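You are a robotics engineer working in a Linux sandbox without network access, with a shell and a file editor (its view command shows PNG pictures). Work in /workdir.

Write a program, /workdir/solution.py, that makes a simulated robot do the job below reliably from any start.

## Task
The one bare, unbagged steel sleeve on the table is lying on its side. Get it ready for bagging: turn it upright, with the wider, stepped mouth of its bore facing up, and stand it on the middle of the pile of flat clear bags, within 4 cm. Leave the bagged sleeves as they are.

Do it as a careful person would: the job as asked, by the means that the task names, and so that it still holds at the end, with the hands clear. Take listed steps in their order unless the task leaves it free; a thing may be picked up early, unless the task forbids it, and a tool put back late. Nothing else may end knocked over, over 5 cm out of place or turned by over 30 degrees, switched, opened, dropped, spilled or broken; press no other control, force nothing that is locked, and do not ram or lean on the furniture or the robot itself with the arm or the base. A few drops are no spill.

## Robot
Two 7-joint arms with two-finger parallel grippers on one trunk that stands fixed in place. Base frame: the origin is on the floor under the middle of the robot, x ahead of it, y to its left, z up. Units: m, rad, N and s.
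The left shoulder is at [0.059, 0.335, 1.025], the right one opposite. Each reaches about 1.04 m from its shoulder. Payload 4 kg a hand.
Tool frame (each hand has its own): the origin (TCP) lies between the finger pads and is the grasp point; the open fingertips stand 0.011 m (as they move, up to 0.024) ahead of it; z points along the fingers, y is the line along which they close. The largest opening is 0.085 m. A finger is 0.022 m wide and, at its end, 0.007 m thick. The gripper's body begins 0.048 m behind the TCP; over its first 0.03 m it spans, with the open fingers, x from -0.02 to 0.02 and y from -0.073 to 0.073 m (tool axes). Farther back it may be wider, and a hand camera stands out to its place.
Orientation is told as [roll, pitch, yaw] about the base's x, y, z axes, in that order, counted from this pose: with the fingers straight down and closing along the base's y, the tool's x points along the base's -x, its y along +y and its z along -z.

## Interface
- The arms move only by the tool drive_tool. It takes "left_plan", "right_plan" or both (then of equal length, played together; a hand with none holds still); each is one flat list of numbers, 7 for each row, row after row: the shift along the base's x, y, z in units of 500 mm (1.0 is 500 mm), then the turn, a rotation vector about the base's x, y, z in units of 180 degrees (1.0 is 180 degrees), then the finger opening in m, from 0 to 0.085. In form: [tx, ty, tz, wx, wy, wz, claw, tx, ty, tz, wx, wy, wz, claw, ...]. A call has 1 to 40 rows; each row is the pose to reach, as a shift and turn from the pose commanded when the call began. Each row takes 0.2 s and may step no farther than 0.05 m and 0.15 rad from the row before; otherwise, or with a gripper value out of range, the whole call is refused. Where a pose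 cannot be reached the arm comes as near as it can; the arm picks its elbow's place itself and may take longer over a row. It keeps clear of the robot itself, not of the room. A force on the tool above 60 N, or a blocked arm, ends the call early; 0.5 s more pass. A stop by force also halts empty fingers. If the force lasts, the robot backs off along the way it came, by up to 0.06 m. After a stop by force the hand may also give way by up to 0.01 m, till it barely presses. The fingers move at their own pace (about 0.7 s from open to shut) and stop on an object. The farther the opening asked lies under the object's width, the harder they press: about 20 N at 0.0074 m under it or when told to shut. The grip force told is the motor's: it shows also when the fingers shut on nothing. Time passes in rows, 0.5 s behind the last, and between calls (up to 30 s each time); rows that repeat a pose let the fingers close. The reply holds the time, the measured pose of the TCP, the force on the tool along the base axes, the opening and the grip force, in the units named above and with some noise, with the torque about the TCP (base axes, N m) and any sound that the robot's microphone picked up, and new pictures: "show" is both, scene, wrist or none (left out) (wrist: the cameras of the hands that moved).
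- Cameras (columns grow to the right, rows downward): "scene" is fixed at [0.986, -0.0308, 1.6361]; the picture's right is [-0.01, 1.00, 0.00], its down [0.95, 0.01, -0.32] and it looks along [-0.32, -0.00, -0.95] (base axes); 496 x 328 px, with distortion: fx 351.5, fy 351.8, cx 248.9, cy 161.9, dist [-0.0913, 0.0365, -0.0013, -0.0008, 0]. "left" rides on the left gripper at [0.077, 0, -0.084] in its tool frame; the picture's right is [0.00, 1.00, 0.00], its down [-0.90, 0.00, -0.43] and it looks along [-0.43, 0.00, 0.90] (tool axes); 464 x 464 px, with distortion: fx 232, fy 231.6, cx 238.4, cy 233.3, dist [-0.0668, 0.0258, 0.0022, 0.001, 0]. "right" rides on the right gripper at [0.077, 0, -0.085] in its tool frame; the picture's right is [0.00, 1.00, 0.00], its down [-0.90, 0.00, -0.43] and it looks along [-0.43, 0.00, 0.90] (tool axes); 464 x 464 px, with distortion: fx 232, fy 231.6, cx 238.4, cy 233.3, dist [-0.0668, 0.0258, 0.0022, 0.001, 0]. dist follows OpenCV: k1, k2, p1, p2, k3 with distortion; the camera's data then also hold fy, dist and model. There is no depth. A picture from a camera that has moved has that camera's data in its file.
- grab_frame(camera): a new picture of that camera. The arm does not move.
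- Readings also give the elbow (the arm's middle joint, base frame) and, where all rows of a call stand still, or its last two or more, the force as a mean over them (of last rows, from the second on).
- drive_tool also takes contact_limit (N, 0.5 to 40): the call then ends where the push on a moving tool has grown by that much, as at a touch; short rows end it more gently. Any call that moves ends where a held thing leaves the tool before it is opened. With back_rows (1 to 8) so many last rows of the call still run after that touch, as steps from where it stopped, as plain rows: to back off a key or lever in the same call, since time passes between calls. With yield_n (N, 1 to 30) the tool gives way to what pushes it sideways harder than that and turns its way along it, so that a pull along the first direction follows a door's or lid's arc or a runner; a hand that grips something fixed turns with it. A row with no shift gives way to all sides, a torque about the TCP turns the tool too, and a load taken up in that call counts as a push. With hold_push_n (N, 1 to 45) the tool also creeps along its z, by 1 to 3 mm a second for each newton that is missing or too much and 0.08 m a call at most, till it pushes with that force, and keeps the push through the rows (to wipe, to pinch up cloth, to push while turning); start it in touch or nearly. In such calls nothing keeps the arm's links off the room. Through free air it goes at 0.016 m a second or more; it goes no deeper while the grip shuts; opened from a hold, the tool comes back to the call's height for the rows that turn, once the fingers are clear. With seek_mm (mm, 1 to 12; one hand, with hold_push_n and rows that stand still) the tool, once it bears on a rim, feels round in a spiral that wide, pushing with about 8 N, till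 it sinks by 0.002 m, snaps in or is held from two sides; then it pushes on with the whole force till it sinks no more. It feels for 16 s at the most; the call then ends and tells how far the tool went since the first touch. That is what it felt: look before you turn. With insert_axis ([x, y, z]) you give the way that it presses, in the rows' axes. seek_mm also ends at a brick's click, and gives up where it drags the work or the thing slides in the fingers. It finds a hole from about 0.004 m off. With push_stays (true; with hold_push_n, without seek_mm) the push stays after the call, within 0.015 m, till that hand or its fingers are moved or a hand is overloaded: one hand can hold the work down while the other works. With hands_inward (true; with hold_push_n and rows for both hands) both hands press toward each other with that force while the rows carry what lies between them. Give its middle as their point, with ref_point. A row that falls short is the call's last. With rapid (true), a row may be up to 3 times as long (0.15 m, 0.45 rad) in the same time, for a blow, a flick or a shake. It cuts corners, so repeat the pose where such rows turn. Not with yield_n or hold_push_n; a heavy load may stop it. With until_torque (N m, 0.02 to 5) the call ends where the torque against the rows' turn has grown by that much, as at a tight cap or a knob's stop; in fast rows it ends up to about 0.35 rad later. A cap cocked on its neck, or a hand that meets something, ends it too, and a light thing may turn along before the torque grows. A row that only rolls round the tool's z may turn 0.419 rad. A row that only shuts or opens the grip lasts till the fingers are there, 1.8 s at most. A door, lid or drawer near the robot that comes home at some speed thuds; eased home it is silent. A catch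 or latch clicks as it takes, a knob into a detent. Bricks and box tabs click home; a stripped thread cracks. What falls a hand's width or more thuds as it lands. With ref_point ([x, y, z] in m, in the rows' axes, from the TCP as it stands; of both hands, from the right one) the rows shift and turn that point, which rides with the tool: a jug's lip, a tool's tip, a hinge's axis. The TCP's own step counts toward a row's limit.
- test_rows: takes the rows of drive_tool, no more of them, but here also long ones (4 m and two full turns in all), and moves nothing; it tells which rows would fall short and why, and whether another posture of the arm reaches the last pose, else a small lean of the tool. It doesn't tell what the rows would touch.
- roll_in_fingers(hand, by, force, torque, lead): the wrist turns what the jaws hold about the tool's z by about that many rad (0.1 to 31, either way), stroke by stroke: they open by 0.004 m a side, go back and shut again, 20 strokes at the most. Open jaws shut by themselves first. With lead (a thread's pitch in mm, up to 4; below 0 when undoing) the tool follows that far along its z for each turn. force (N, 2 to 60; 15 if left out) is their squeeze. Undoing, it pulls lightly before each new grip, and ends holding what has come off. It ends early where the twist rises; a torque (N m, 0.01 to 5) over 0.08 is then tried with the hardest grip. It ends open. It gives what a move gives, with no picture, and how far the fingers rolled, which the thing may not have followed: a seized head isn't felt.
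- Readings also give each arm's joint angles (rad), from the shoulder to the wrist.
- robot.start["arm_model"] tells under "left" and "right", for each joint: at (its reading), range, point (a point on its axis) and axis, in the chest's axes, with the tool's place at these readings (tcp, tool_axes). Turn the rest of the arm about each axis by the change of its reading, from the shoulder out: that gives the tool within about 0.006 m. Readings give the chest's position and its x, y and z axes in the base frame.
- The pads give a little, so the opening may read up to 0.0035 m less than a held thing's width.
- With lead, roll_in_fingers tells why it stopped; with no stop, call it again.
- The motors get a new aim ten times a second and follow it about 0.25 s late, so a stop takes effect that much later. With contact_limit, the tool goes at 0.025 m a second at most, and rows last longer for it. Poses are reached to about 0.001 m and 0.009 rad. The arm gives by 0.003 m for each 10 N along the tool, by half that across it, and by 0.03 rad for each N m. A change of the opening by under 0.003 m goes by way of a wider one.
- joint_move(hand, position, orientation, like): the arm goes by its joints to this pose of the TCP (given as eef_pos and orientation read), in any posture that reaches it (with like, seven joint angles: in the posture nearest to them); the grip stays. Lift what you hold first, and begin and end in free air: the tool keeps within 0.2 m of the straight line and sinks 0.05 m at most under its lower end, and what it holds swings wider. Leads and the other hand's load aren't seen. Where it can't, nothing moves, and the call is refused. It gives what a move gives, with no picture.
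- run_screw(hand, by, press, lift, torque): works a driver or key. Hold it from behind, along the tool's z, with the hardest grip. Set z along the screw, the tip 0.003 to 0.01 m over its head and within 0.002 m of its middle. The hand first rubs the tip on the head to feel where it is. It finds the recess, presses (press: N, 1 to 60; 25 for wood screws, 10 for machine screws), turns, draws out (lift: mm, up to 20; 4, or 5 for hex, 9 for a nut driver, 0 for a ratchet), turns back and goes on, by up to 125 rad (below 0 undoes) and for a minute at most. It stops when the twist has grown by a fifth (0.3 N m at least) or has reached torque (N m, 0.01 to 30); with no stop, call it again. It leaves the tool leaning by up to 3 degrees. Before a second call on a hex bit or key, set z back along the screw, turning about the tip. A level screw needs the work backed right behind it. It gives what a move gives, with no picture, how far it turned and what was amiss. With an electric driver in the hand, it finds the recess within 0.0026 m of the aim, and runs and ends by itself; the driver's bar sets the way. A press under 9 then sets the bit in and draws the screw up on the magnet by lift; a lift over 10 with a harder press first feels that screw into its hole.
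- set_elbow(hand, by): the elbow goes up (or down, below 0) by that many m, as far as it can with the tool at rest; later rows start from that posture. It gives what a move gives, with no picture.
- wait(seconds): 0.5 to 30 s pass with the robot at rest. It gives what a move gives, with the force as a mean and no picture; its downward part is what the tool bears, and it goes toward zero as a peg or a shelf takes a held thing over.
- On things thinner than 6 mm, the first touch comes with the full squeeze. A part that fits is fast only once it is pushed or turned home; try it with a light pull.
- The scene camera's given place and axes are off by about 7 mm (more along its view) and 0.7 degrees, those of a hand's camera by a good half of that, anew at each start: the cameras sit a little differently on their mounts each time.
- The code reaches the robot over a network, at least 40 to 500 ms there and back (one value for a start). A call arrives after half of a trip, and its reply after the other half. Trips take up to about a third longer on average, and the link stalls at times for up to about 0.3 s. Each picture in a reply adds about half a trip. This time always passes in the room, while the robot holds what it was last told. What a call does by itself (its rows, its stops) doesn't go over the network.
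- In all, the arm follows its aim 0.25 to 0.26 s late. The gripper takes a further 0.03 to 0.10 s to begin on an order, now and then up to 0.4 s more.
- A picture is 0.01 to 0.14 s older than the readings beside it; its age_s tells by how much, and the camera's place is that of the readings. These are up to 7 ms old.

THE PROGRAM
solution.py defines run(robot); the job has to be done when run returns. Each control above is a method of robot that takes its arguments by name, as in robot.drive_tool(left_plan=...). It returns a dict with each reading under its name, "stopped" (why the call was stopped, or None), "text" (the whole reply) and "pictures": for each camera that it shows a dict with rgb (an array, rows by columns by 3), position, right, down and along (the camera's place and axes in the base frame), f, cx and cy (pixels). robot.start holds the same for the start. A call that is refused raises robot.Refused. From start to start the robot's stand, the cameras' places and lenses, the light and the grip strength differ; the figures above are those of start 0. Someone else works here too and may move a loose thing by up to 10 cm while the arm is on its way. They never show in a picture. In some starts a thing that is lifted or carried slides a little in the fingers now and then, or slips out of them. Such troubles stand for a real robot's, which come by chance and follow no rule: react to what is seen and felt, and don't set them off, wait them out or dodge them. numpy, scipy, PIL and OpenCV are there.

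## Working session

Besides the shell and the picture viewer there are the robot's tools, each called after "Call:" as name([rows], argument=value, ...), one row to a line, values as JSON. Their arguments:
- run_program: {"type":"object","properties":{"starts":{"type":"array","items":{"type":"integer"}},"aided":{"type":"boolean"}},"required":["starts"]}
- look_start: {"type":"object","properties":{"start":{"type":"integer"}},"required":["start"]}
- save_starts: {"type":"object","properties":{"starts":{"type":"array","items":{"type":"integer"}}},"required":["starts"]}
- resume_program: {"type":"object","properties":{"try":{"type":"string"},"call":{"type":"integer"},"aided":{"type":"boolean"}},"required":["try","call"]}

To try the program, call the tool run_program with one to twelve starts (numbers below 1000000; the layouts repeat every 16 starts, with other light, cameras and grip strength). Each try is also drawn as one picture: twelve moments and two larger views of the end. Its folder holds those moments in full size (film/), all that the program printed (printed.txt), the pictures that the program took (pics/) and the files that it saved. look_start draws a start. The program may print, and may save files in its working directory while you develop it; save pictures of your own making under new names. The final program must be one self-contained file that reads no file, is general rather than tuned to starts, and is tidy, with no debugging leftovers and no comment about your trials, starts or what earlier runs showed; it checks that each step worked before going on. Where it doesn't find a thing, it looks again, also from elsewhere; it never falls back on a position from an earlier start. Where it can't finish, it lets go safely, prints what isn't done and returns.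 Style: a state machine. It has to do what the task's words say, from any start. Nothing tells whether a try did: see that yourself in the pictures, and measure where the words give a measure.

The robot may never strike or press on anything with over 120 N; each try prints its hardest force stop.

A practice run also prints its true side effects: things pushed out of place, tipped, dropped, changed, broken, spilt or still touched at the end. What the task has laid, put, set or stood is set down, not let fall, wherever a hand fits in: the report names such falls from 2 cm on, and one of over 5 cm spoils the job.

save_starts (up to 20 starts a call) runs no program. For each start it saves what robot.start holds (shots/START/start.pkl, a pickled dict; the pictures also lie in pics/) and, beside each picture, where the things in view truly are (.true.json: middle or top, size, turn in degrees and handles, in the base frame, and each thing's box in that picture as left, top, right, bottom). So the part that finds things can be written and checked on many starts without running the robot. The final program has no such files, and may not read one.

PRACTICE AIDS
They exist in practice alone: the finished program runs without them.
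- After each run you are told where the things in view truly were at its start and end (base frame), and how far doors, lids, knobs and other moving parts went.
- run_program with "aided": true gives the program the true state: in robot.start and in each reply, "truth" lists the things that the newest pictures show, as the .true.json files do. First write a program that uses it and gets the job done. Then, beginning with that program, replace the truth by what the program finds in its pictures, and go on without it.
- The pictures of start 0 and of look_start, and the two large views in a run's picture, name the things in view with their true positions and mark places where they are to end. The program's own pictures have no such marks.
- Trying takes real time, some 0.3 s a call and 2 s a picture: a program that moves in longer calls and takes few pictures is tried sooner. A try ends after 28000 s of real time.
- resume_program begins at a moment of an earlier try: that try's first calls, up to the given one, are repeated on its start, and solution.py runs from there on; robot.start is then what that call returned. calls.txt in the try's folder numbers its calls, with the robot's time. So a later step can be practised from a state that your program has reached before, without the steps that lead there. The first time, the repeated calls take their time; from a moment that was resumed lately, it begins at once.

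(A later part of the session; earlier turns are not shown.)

```bash
cd /workdir && cat src/p[0-9]_*.py | wc && cat src/p0_head.py src/p1_vision.py
```

```text
   1091    6198   52202
"""Stand the bare steel sleeve, stepped mouth up, on the middle of the pile of clear bags.

The sleeve is found by fitting its outline to the edges in the pictures. A leaning hand grips it
across its diameter and rolls half a turn, which brings it upright; where one grip cannot do that,
the sleeve is laid down and gripped anew. Poses are 4 x 4 matrices in the base frame, and a
sleeve's z axis points out of its stepped mouth. Units are m, rad and N.
"""
import functools
import itertools
from collections import Counter, namedtuple

import cv2
import numpy as np
from scipy.spatial import ConvexHull
from scipy.spatial.transform import Rotation

# The work. Circles on the sleeve are (radius, height along its axis).
RADIUS, LENGTH = 0.034, 0.035
OUTER_CIRCLES = ((0.0338, 0.0172), (0.034, -0.0165))
INNER_CIRCLES = ((0.023, -0.016), (0.0232, 0.0045), (0.0303, 0.0105))
APERTURES = ((0.023, -0.0165), (0.023, 0.0045), (0.032, 0.0175))
PILE_SIZE = np.array([0.168, 0.233])
BAGGED_RADIUS, BAGGED_HEIGHT = 0.036, 0.040
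CRATE_HEIGHT = 0.115
NOMINAL_BENCH_HEIGHT = 0.767
WORK_AREA = ((0.55, 1.20), (-0.55, 0.55))

UP = np.array([0.0, 0.0, 1.0])
FINGERS_DOWN = np.diag([-1.0, 1.0, -1.0])
OPEN = 0.085
STAND_OFF = 0.07            # the hand comes in and leaves along its fingers by this much
CARRY_GAP = 0.007           # the sleeve is carried low, so that it cannot fall far and roll away
SQUEEZE = 0.009             # the fingers are told to shut by this much under the sleeve's width


# ---------------------------------------------------------------------------------- geometry

def norm(v):
    return np.linalg.norm(v, axis=-1)


def unit(v):
    return v / (norm(v)[..., None] + 1e-12)


def dot(a, b):
    return np.sum(a * b, axis=-1)


def grid(*axes):
    return np.stack(np.meshgrid(*axes, indexing="ij"), axis=-1).reshape(-1, len(axes))


def heading(yaw):
    return np.stack([np.cos(yaw), np.sin(yaw), np.zeros_like(yaw)], axis=-1)


def circle(radius, count=24):
    return radius * heading(np.arange(count) * 2 * np.pi / count)


def area_around(point, reach):
    return [(value - reach, value + reach) for value in point[:2]]


def wrapped(angle):
    return (angle + np.pi) % (2 * np.pi) - np.pi


def shortfall(value, wanted):
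    return np.maximum(0, 1 - value / wanted) ** 2


def make_pose(rotation, position=(0, 0, 0)):
    pose = np.eye(4)
    pose[:3, :3], pose[:3, 3] = rotation, position
    return pose


def turn(axis, angle):
    return Rotation.from_euler(axis, angle).as_matrix()


def shifted(pose, shift):
    return make_pose(pose[:3, :3], pose[:3, 3] + shift)


def transform(poses, points):
    return points @ np.swapaxes(poses[..., :3, :3], -1, -2) + poses[..., None, :3, 3]


def turn_between(a, b):
    return Rotation.from_matrix(b[:3, :3] @ a[:3, :3].T).as_rotvec()


def alike(a, b, distance, angle):
    return norm((a - b)[:3, 3]) < distance and norm(turn_between(a, b)) < angle


def backed_off(tool):
    return shifted(tool, -STAND_OFF * tool[:3, 2])


def sleeve_pose(centre, axis):
    y = unit(np.cross(UP, axis)) if abs(axis[2]) < 0.999 else unit(np.cross(axis, [1.0, 0, 0]))
    return make_pose(np.column_stack([np.cross(y, axis), y, axis]), centre)


def stands(sleeve):
    return abs(sleeve[2, 2]) > 0.7


def centre_height(standing):
    return LENGTH / 2 if standing else RADIUS


def hand_boxes(opening):
    """Boxes (x, y and z ranges in the tool frame) that enclose the hand."""
    pad = opening / 2
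    tip = np.interp(opening, (0.035, 0.068, OPEN), (0.023, 0.018, 0.011))
    boxes = [((-0.020, 0.020), (-0.040, 0.040), (-0.100, -0.048)),      # palm
             ((-0.036, 0.036), (-0.036, 0.036), (-0.200, -0.100)),      # wrist
             ((0.064, 0.092), (-0.015, 0.015), (-0.113, -0.086)),       # camera
             ((0.036, 0.082), (-0.047, 0.047), (-0.165, -0.137)),       # wrist sensor
             ((-0.053, -0.030), (-0.016, 0.016), (-0.118, -0.083))]     # connector
    for side in (-1, 1):
        boxes.append(((-0.011, 0.011), (side * pad, side * (pad + 0.012)), (tip - 0.037, tip)))
        boxes.append(((-0.018, 0.018), (side * pad, side * (pad + 0.031)), (-0.092, tip - 0.039)))
    return boxes


# ------------------------------------------------------------------------------------ vision

Sighting = namedtuple("Sighting", "bareness outline exact mouth_known pose")


class View:
    """A picture with its camera model; `hide` masks what the robot itself covers."""

    def __init__(self, picture):
        self.lens = picture
        self.rgb = np.asarray(picture["rgb"], np.float32)
        self.grey = self.rgb.mean(axis=2)
        self.pose = make_pose(np.column_stack([picture[k] for k in ("right", "down", "along")]),
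                              picture["position"])
        self.clear = np.ones_like(self.grey)
        self.edge_maps = {}

    @property
    def eye(self):
        return self.pose[:3, 3]

    def project(self, points):
        local = ((points - self.eye) @ self.pose[:3, :3]).astype(np.float32)
        depth = np.maximum(local[..., 2], 1e-3)
        x, y = np.clip(local[..., 0] / depth, -3, 3), np.clip(local[..., 1] / depth, -3, 3)
        k1, k2, p1, p2, k3 = map(float, self.lens.get("dist", np.zeros(5)))
        r2 = np.minimum(x * x + y * y, 2.5)
        gain = 1 + r2 * (k1 + r2 * (k2 + r2 * k3))
        u = x * gain + 2 * p1 * x * y + p2 * (r2 + 2 * x * x)
        v = y * gain + 2 * p2 * x * y + p1 * (r2 + 2 * y * y)
        return np.stack([self.lens["cx"] + self.lens["f"] * u,
                         self.lens["cy"] + self.lens.get("fy", self.lens["f"]) * v], axis=-1)

    def pixels_per_metre(self, point):
        return self.lens["f"] / max((point - self.eye) @ self.pose[:3, 2], 0.05)

    def is_close(self, point):
        return norm(point - self.eye) < 0.5

    def hide(self, corners):
        cv2.fillConvexPoly(self.clear, cv2.convexHull(self.project(corners).astype(np.int32)), 0)

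    def edge_map(self, blur):
        """Thin edges as vectors of twice their direction, spread over about `blur` pixels."""
        blur = 0.8 * 1.25 ** round(np.log(max(blur, 0.8) / 0.8) / np.log(1.25))
        if blur not in self.edge_maps:
            smoothing = max(0.7, 0.35 * blur)
            grey = cv2.GaussianBlur(self.grey, (0, 0), smoothing)
            gx, gy = cv2.Scharr(grey, -1, 1, 0) / 32, cv2.Scharr(grey, -1, 0, 1) / 32
            slope = np.hypot(gx, gy) + 1e-6
            rows, cols = np.indices(grey.shape, np.float32)
            weight = 1 / (slope ** 2 + (0.0175 * (grey + 20) / smoothing) ** 2)
            for way in (-1, 1):
                weight *= slope >= cv2.remap(slope, cols + way * gx / slope,
                                             rows + way * gy / slope, cv2.INTER_LINEAR)
            edges = np.dstack([weight * (gx * gx - gy * gy), weight * 2 * gx * gy])
            edges = cv2.GaussianBlur(edges, (0, 0), blur) * 2.5 * blur
            self.edge_maps[blur] = edges / np.maximum(1, norm(edges))[..., None]
        return self.edge_maps[blur]

    def edge_support(self, points, strokes, blur):
        """How well the edges follow short strokes (-1 to 1), and their visible length in pixels."""
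        pixels = self.project(points)
        step = (self.project(points + 0.1 * strokes) - pixels) * 10
        du, dv = step[..., 0], step[..., 1]
        square = du * du + dv * dv + 1e-9
        edges = sample(self.edge_map(blur), pixels)
        support = (edges[..., 0] * (dv * dv - du * du) - edges[..., 1] * 2 * du * dv) / square
        return support, np.sqrt(square), sample(self.clear, pixels)


def sample(image, pixels):
    return cv2.remap(image, pixels.astype(np.float32), None, cv2.INTER_LINEAR)


def climb(rate, start, directions, tolerances):
    """Pattern search for the best `rate(trials, tolerance)`, coarse to fine."""
    moves = grid(*[(0, -1, 1)] * len(directions)) @ np.asarray(directions, float)
    best, score = np.asarray(start, float), 0.0
    for tolerance, stride in itertools.product(tolerances, (0.7, 0.35)):
        for _ in range(8):
            trials = best + moves * tolerance * stride
            scores = rate(trials, tolerance)
            best, score = trials[scores.argmax()], scores.max()
            if scores.argmax() == 0:
                break
    return best, score


def camera_error(view, tool):
    """The hand camera's offset from its given place (tool axes), from the open fingertips."""
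    corners = np.array([[0.011, 0.0495, -0.016], [0.011, 0.0495, 0.007], [0.011, 0.0425, 0.007],
                        [-0.011, 0.0425, 0.007], [-0.011, 0.0425, -0.024]])
    sides = [(a * flip, b * flip) for a, b in zip(corners, corners[1:])
             for flip in (np.array([1, 1, 1]), np.array([1, -1, 1]))]
    points = np.concatenate([np.linspace(a, b, 10)[1:-1] for a, b in sides])
    strokes = np.repeat([(b - a) / 9 for a, b in sides], 8, axis=0) @ tool[:3, :3].T

    def rate(offsets, tolerance):
        blur = tolerance * view.pixels_per_metre(tool[:3, 3])
        return view.edge_support(transform(tool, points - offsets[:, None]), strokes, blur)[0].mean(1)

    offsets = grid(*[np.linspace(-0.014, 0.014, 15)] * 3)
    best, score = climb(rate, offsets[rate(offsets, 0.0012).argmax()], 2 * np.eye(3), (0.0006, 0.0003))
    return best if score > 0.3 else np.zeros(3)


def facing(centres, axes, eye):
    """The eye's height along and distance from each axis, and unit vectors toward and across it."""
    sight = (eye - centres)[:, None]
    height = dot(sight, axes[:, None])
    sideways = sight - height[..., None] * axes[:, None] + 1e-7
    return height, norm(sideways), unit(sideways), np.cross(axes[:, None], unit(sideways))


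def outline(centres, axes, eye, count):
    """Points, strokes and their visibility on each sleeve's circles and on its two flanks."""
    eye_height, eye_radius, toward, across = facing(centres, axes, eye)
    axes = axes[:, None]
    angle = (np.arange(count) + 0.5) * 2 * np.pi / count
    cos, sin = np.cos(angle), np.sin(angle)
    radial = cos[:, None] * toward + sin[:, None] * across
    tangent = (cos[:, None] * across - sin[:, None] * toward) * 2 * np.pi / count
    curves = []
    for radius, height in OUTER_CIRCLES:
        seen = (eye_radius * cos > radius) | (eye_height / height > 1)
        curves.append((radius * radial + height * axes, radius * tangent, seen))
    for radius, height in INNER_CIRCLES:
        seen = np.abs(eye_height) > LENGTH / 2
        for bore, level in APERTURES:
            part = (level - height) / (eye_height - height + 1e-9)
            passes = np.hypot(radius * cos * (1 - part) + eye_radius * part, radius * sin * (1 - part))
            seen = seen & ((part <= 0) | (passes < bore + 0.001))
        curves.append((radius * radial + height * axes, radius * tangent, seen))
    graze = np.minimum(RADIUS / eye_radius, 1)[..., None]
    flank = graze * toward + np.sqrt(1 - graze ** 2) * np.sign(sin)[:, None] * across
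    along = np.tile(np.linspace(-0.42, 0.42, count // 2), 2)[:, None] * LENGTH
    curves.append((RADIUS * flank + along * axes, np.repeat(axes, count, 1) * 2 * LENGTH / count,
                   np.repeat(eye_radius > RADIUS, count, 1)))
    points, strokes, seen = (np.concatenate(part, axis=1) for part in zip(*curves))
    return points + centres[:, None], strokes, seen


def rate_sleeves(view, centres, axes, tolerance, count=48):
    """The share of each supposed outline that the edges bear out; its weakest side counts most."""
    points, strokes, seen = outline(centres, axes, view.eye, count)
    blur = tolerance * view.pixels_per_metre(centres.mean(axis=0))
    support, length, clear = view.edge_support(points, strokes, blur)
    across = facing(centres, axes, view.eye)[3][:, 0]
    plane = np.stack([across, np.cross(unit(view.eye - centres), across)], axis=2)
    place, run = (points - centres[:, None]) @ plane, np.abs(strokes @ plane)
    side = np.where(run[..., 0] > run[..., 1], place[..., 1] > 0, 2 + (place[..., 0] > 0))
    borne, whole = support * clear * length * seen, (0.5 + 0.5 * clear) * length * seen
    shares = np.array([dot(borne, side == k) / (dot(whole, side == k) + 1e-6) for k in range(4)])
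    return 0.65 * shares.mean(axis=0) + 0.35 * shares.min(axis=0)


def wall_sheen(view, centres, axes):
    """How much more each outer wall's brightness varies around than along it, as bare steel's does."""
    _, eye_radius, toward, across = facing(centres, axes, view.eye)
    angle = (np.arccos(np.minimum(RADIUS / eye_radius, 1)) * np.linspace(-0.7, 0.7, 12))[..., None]
    ring = centres[:, None] + RADIUS * (np.cos(angle) * toward + np.sin(angle) * across)
    pixels = [view.project(ring + height * axes[:, None]) for height in np.linspace(-0.3, 0.3, 4) * LENGTH]
    wall = np.log([sample(view.grey, row) + 20 for row in pixels])
    weight = np.min([sample(view.clear, row) for row in pixels], axis=0) + 1e-6
    weight /= weight.sum(axis=1, keepdims=True)
    shade = wall.mean(axis=0)
    around = np.sqrt(dot(weight, (shade - dot(weight, shade)[:, None]) ** 2))
    return around / (dot(weight, wall.std(axis=0)) + 0.03)


def paleness(view, sleeve):
    """The sleeve's darkest parts against its brightest and its surroundings; a bag makes it pale."""
    ring = circle(1, 48)

    def shades(points):
        pixels = view.project(transform(sleeve, points)[None])
        return sample(view.grey, pixels)[sample(view.clear, pixels) > 0.99]

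    body = shades(np.vstack([radius * ring + height * UP for radius, height
                             in grid((0.024, 0.028, 0.032), (-0.014, -0.005, 0.005, 0.014))]))
    around = shades(1.5 * RADIUS * ring)
    if not len(body) or not len(around):
        return 1.0
    return 2 * np.percentile(body, 10) / (np.percentile(body, 85) + np.median(around) + 1)


def fit_resting(view, sleeve, tolerances=(0.003, 0.0015, 0.0008)):
    """Refine the pose of a standing or lying sleeve; its height too, where the view shows it."""
    centre, axis = sleeve[:3, 3], sleeve[:3, 2]
    sight = unit(centre - view.eye)

    def axes(trials):
        return np.tile(UP * np.sign(axis[2]), (len(trials), 1)) if stands(sleeve) else heading(trials[:, 3])

    directions = [[1, 0, 0, 0], [0, 1, 0, 0]]
    if view.is_close(centre) and abs(sight @ axis) > 0.3:
        directions.append([*(3 * sight), 0])
    if not stands(sleeve):
        directions.append([0, 0, 0, 1 / RADIUS])
    best, score = climb(lambda trials, tolerance: rate_sleeves(view, trials[:, :3], axes(trials), tolerance),
                        [*centre, np.arctan2(axis[1], axis[0])], directions, tolerances)
    return score, sleeve_pose(best[:3], axes(best[None])[0])


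def examine(view, guess):
    """Fit a resting sleeve both ways round and judge whether it is the bare one."""
    fits = [fit_resting(view, sleeve_pose(guess[:3, 3], way * guess[:3, 2])) for way in (1, -1)]
    worse, (score, pose) = sorted(fits, key=lambda fit: fit[0])
    reverse = fit_resting(view, sleeve_pose(pose[:3, 3], -pose[:3, 2]), (0.0015, 0.0008))
    lead = abs(score - max(worse[0], reverse[0]))
    if reverse[0] > score:
        score, pose = reverse
    end_on = abs(unit(view.eye - pose[:3, 3]) @ pose[:3, 2])
    if stands(pose) or end_on > 0.8:
        bonus = np.interp(paleness(view, pose), (0.4, 0.6), (0.15, -0.15))
    else:
        bonus = 0.04 * min(wall_sheen(view, pose[None, :3, 3], pose[None, :3, 2])[0], 7)
    exact = view.is_close(pose[:3, 3]) and end_on > 0.3
    return Sighting(score + bonus, score, exact, exact and lead > 0.025, pose)


def find_sleeves(view, area, bench, standing, limit):
    """The best matches for a standing or a lying sleeve within an area of the bench."""
    places = grid(*[np.arange(low, high, 0.006) for low, high in area], [bench + centre_height(standing)])
    blur = 0.0035 * view.pixels_per_metre(places.mean(axis=0))
    busy = cv2.GaussianBlur(norm(view.edge_map(blur)), (0, 0), 5 * blur) * view.clear * ~blue_mask(view)
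    places = places[sample(busy, view.project(places[:, None]))[:, 0] > 0.1]
    if not len(places):
        return []
    # An odd count lets the reversed axes fall between the others.
    axes = np.array([UP, -UP]) if standing else heading(np.arange(27) * 2 * np.pi / 27)
    scores = np.zeros((len(axes), len(places)))
    for row, axis in enumerate(axes):
        axis = np.tile(axis, (len(places), 1))
        scores[row] = rate_sleeves(view, places, axis, 0.0035, 16)
        if not standing:
            scores[row] *= 1 - 1 / (1.5 + wall_sheen(view, places, axis))
    found = []
    while len(found) < limit and scores.max() > 0.15:
        row, column = np.unravel_index(scores.argmax(), scores.shape)
        found.append(examine(view, sleeve_pose(places[column], axes[row])))
        scores[np.ix_(np.abs(axes @ axes[row]) > 0.9, norm(places - places[column]) < 0.03)] = 0
    return found


def blue_mask(view):
    red, green, blue = np.moveaxis(view.rgb, 2, 0)
    return (blue > 2.2 * red + 15) & (blue > 1.4 * green)
```

```bash
cd /workdir && cat src/p2_things.py src/p3_plan.py
```

```text
def find_pile(view, area, bench):
    """The score and middle of the best pile-sized rectangle of crinkled film on the smooth bench."""
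    cell, band = 0.0025, 5
    middle = np.mean(area, axis=1)
    reach = (norm(np.ptp(area, axis=1)) + norm(PILE_SIZE)) / 2
    steps = np.arange(-reach, reach, cell)
    plane = grid(steps, steps, [0]).reshape(len(steps), len(steps), 3)
    pixels = view.project(plane + [*middle, bench])
    seen = cv2.erode(np.floor(sample(view.clear * ~blue_mask(view), pixels)), np.ones((7, 7)))
    if not seen.any():
        return 0.0, None
    shade = np.log(sample(cv2.GaussianBlur(view.grey, (0, 0), 0.5), pixels) + 10)
    rough = cv2.GaussianBlur(np.abs(shade - cv2.GaussianBlur(shade, (0, 0), 1.2)), (0, 0), 0.8)
    grain = np.percentile(rough[seen > 0], 25) + 0.001
    texture = np.clip(rough / grain / 1.5 - 1, 0, 1).astype(np.float32) * seen
    size = np.int32(PILE_SIZE / cell) | 1
    best = (0.0, None)
    for yaw in np.radians(np.arange(0, 180, 3)):
        offsets = (plane @ turn("z", yaw).T)[..., :2]
        turned = sample(np.dstack([texture, seen]), (offsets[..., ::-1] + reach) / cell)
        sides = []
        for axis, (depth, width) in enumerate((size, size[::-1])):
            strip = cv2.blur(turned, (band, width) if axis else (width, band))
            strip[..., 0] /= strip[..., 1] + 1e-3
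            for way in (-1, 1):
                inner, outer = (np.roll(strip, way * (depth // 2 + k), axis) for k in (-2, 4))
                visible = np.minimum(inner[..., 1], outer[..., 1])
                sides.append((inner[..., 0] - outer[..., 0]) * np.sqrt(np.abs(visible)))
        inside = cv2.blur(turned, tuple(size[::-1] - 2 * band))
        score = np.mean(sides, axis=0) * np.minimum(inside[..., 0] / (inside[..., 1] + 1e-3) / 0.7, 1)
        score *= (np.abs(offsets) <= np.ptp(area, axis=1) / 2).all(axis=2)
        if score.max() > best[0]:
            best = (score.max(), middle + offsets.reshape(-1, 2)[score.argmax()])
    return best


def find_crates(view, bench):
    """The footprints of large blue things, taken to be as high as the crate."""
    cells = np.stack(np.meshgrid(*[np.arange(low - 0.1, high + 0.2, 0.005) for low, high in WORK_AREA],
                                 [bench + CRATE_HEIGHT]), axis=-1)[:, :, 0]
    blue = sample(blue_mask(view).astype(np.uint8), view.project(cells))
    count, labels = cv2.connectedComponents(cv2.dilate(blue, np.ones((5, 5))))
    return [cells[labels == k][:, :2] for k in range(1, count) if np.sum(labels == k) > 150]


def fit_held(view, tool, held):
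    """The score and pose (tool frame) of a held sleeve that may have slid or pivoted between the pads."""
    def pivoted(angles):
        return Rotation.from_rotvec(angles[:, None] * [0, 1, 0]).as_matrix() @ held[:3, :3]

    def rate(trials, tolerance):
        axes = pivoted(trials[:, 3])[:, :, 2] @ tool[:3, :3].T
        change = 2 * norm(trials[:, :3] - held[:3, 3]) + 0.15 * np.abs(trials[:, 3])
        return rate_sleeves(view, transform(tool, trials[:, :3]), axes, tolerance) - change

    view.clear[:] = 1       # a held sleeve is in front of most of the hand
    last = np.append(held[:3, 3], 0)
    slides = np.linspace(-0.027, 0.027, 19)
    trials = last + grid(slides, [0], slides, np.linspace(-0.75, 0.75, 11))
    starts = [last, *trials[np.argsort(rate(trials, 0.002))[-4:]]]
    directions = np.diag([1.5, 0.5, 1.5, 2 / RADIUS])
    best, score = max((climb(rate, start, directions, (0.0015, 0.0007)) for start in starts),
                      key=lambda fit: fit[1])
    pivot_is_plain = score > 0.65 and abs(best[3]) > 0.12
    return score, make_pose(pivoted(best[3:] * pivot_is_plain)[0], best[:3])


# ---------------------------------------------------------------------------------- planning

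Obstacle = namedtuple("Obstacle", "sides height")           # an upright convex prism on the bench
Grip = namedtuple("Grip", "pose width opening")             # pose: the sleeve in the tool frame
Transfer = namedtuple("Transfer", "cost arm grip pick place")

SPINS = np.array([make_pose(turn("z", angle)) for angle in np.radians(np.arange(0, 360, 7.5))])
# Across the diameter, the fingers reach deep past a lying sleeve but stay short of a standing one's foot.
GRIPS = [Grip(make_pose(turn("y", angle), 0.007 * turn("y", 2 * angle)[:, 2]), 2 * RADIUS, OPEN)
         for angle in np.radians(np.arange(0, 360, 5))]
GRIPS += [Grip(make_pose(turn("x", angle), (0, 0, 0.026)), LENGTH, LENGTH + 0.025)
          for angle in (-np.pi / 2, np.pi / 2)]
REGRIP_COST = 6.0


def prism(footprint, height):
    return Obstacle(ConvexHull(footprint[:, :2]).equations, height)


def outside(obstacle, points):
    return (points[..., :2] @ obstacle.sides[:, :2].T + obstacle.sides[:, 2]).max(axis=-1)


def sleeve_points(pose):
    return transform(pose, np.vstack([circle(RADIUS) + way * UP * LENGTH / 2 for way in (-1, 1)]))


@functools.lru_cache()
def hand_points(*openings):
    boxes = {box for opening in openings for box in hand_boxes(opening)}
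    return np.vstack([grid(*[np.linspace(a, b, 2 + int(abs(b - a) / 0.035)) for a, b in box])
                      for box in boxes])


class Room(namedtuple("Room", "bench obstacles")):
    """The height of the bench and what stands on it."""

    def gaps(self, poses, points):
        """For each pose, the least gap from the points it carries to the bench, and to an obstacle."""
        points = transform(poses, points)
        height = points[..., 2] - self.bench
        gap = np.ones_like(height)
        for obstacle in self.obstacles:
            if outside(obstacle, poses[..., :3, 3]).min() < 0.22:
                low = height < obstacle.height + 0.05
                gap[low] = np.minimum(gap[low], np.maximum(outside(obstacle, points[low]),
                                                           height[low] - obstacle.height))
        return height.min(axis=-1), gap.min(axis=-1)

    def raised(self, path, points, bench_margin, obstacle_margin):
        """The path lifted just enough, and smoothly, for the points to keep their margins."""
        poses, lift = np.array(path), np.zeros(len(path))
        for _ in range(80):
            over_bench, to_obstacle = self.gaps(poses, points)
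            tight = (over_bench < bench_margin) | (to_obstacle < obstacle_margin)
            if not tight.any():
                break
            lift += 0.002 * tight
            poses[tight, 2, 3] += 0.002
        order = np.arange(len(path))
        lift = (lift - 0.008 * np.abs(order[:, None] - order)).max(axis=1)
        return [shifted(pose, UP * height) for pose, height in zip(path, lift)]


def hold_options(arms, sleeve, grip, room):
    """All tool poses that hold a resting sleeve with this grip, and their cost for each arm."""
    poses = sleeve @ SPINS @ np.linalg.inv(grip.pose)
    costs = np.array([arm.strain(poses) for arm in arms]) + 4 * np.abs(poses[:, 2, 1])
    usable = np.isfinite(costs).any(axis=0)
    if usable.any():
        hand = hand_points(grip.opening, grip.width)
        over_bench, to_obstacle = room.gaps(poses[usable], hand)
        under_body = transform(poses[usable], hand[hand[:, 2] < -0.08])[..., 2].min(axis=1) - room.bench
        tightness = shortfall(over_bench, 0.006) + 2 * shortfall(under_body, 0.03) + 3 * shortfall(to_obstacle, 0.015)
        costs[:, usable] += np.where((over_bench > 0) & (to_obstacle > 0.001), tightness, np.inf)
    return poses, costs


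def best_holds(arms, sleeve, room):
    """The cheapest tool pose and its cost, indexed [grip, arm]."""
    options = [hold_options(arms, sleeve, grip, room) for grip in GRIPS]
    return (np.array([poses[costs.argmin(axis=1)] for poses, costs in options]),
            np.array([costs.min(axis=1) for _, costs in options]))


def plan_transfers(arms, sleeve, goals, rests, room):
    """Pick-and-place moves that lead to a goal, directly or by way of rests; cheapest first.

    `goals` pairs each upright pose with a cost; `rests` are lying poses for gripping anew.
    """
    picks, pick_costs = best_holds(arms, sleeve, room)
    seen_edge_on = np.array([grip.pose[0, 2] * grip.pose[2, 2] > -0.1 for grip in GRIPS])
    pick_costs = pick_costs + 0.7 * seen_edge_on[:, None]
    targets = [pose for pose, _ in goals] + rests
    places, costs = map(np.array, zip(*(best_holds(arms, pose, room) for pose in targets)))
    remaining = np.array([cost for _, cost in goals] + [np.inf] * len(rests))
    for _ in range(3):
        onward = (costs + remaining[:, None, None]).min(axis=0)
        remaining[len(goals):] = REGRIP_COST + (costs + onward).min(axis=(1, 2))[len(goals):]
    totals = pick_costs + costs + remaining[:, None, None]
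    transfers = [Transfer(totals[t, g, a], arms[a], GRIPS[g], picks[g, a], places[t, g, a])
                 for t, g, a in np.argwhere(np.isfinite(totals))]
    return sorted(transfers, key=lambda transfer: transfer.cost)


def lean(direction):
    """The tool's axes when it leans from straight down to `direction` without rolling."""
    axis = np.cross(-UP, direction)
    return Rotation.from_rotvec(unit(axis) * np.arctan2(norm(axis), -direction[2])).as_matrix() @ FINGERS_DOWN


def roll_of(pose):
    rolled = lean(pose[:3, 2]).T @ pose[:3, :3]
    return np.arctan2(rolled[1, 0], rolled[0, 0])


def roll_between(start, end, about=0.0):
    """The roll that leads from start to end, counted the way that is nearest to `about`."""
    return about + wrapped(roll_of(end) - roll_of(start) - about)


def pose_between(start, end, roll, part):
    blend = start + part * (end - start)
    return make_pose(lean(unit(blend[:3, 2])) @ turn("z", roll_of(start) + part * roll), blend[:3, 3])


def path_between(start, end, step, roll=0.0):
    """Eased poses from start to end, at most `step` apart, that roll by about `roll`."""
    roll, change = roll_between(start, end, roll), end - start
    count = 1 + int(1.35 * max(norm(change[:3, 3]) / step, (abs(roll) + 1.3 * norm(change[:3, 2])) / 0.14))
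    parts = np.arange(1, count + 1) / count
    parts -= 0.35 * np.sin(2 * np.pi * parts) / (2 * np.pi)
    return [pose_between(start, end, roll, part) for part in parts]


def viewpoints(arms, target, axis, used_eyes, room):
    """Arms and tool poses that see the target from somewhere new, into a mouth on `axis`; best first."""
    options = []
    angles = grid(np.radians(np.arange(-75, 76, 15)), np.radians(np.arange(10, 71, 10)),
                  np.radians(np.arange(0, 360, 20)))
    rotations = [lean(np.sin(tilt) * heading(yaw) - np.cos(tilt) * UP) @ turn("z", roll)
                 for yaw, tilt, roll in angles]
    for arm in arms:
        focus = transform(arm.camera, np.array([[0, -0.045, 0.26]]))[0]
        poses = np.array([make_pose(rotation, target - rotation @ focus) for rotation in rotations])
        eyes = (poses @ arm.camera)[:, :3, 3]
        sight = unit(target - eyes)
        costs = arm.strain(poses) + 8 * (sight[:, 2] + 0.78) ** 2 + 6 * shortfall(np.abs(sight @ axis), 0.75)
        costs += 0.15 * Rotation.from_matrix(poses[:, :3, :3] @ arm.pose[:3, :3].T).magnitude()
        costs += 2 * norm(poses[:, :3, 3] - arm.pose[:3, 3])
        costs += sum(6 * shortfall(norm(eyes - eye), 0.2) for eye in used_eyes)
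        over_bench, to_obstacle = room.gaps(poses, hand_points(OPEN))
        usable = np.isfinite(costs) & (over_bench > 2 * RADIUS + 0.015) & (to_obstacle > 0.03)
        options += [(cost, arm, pose) for cost, pose in zip(costs[usable], poses[usable])]
    return [option[1:] for option in sorted(options, key=lambda option: option[0])]
```

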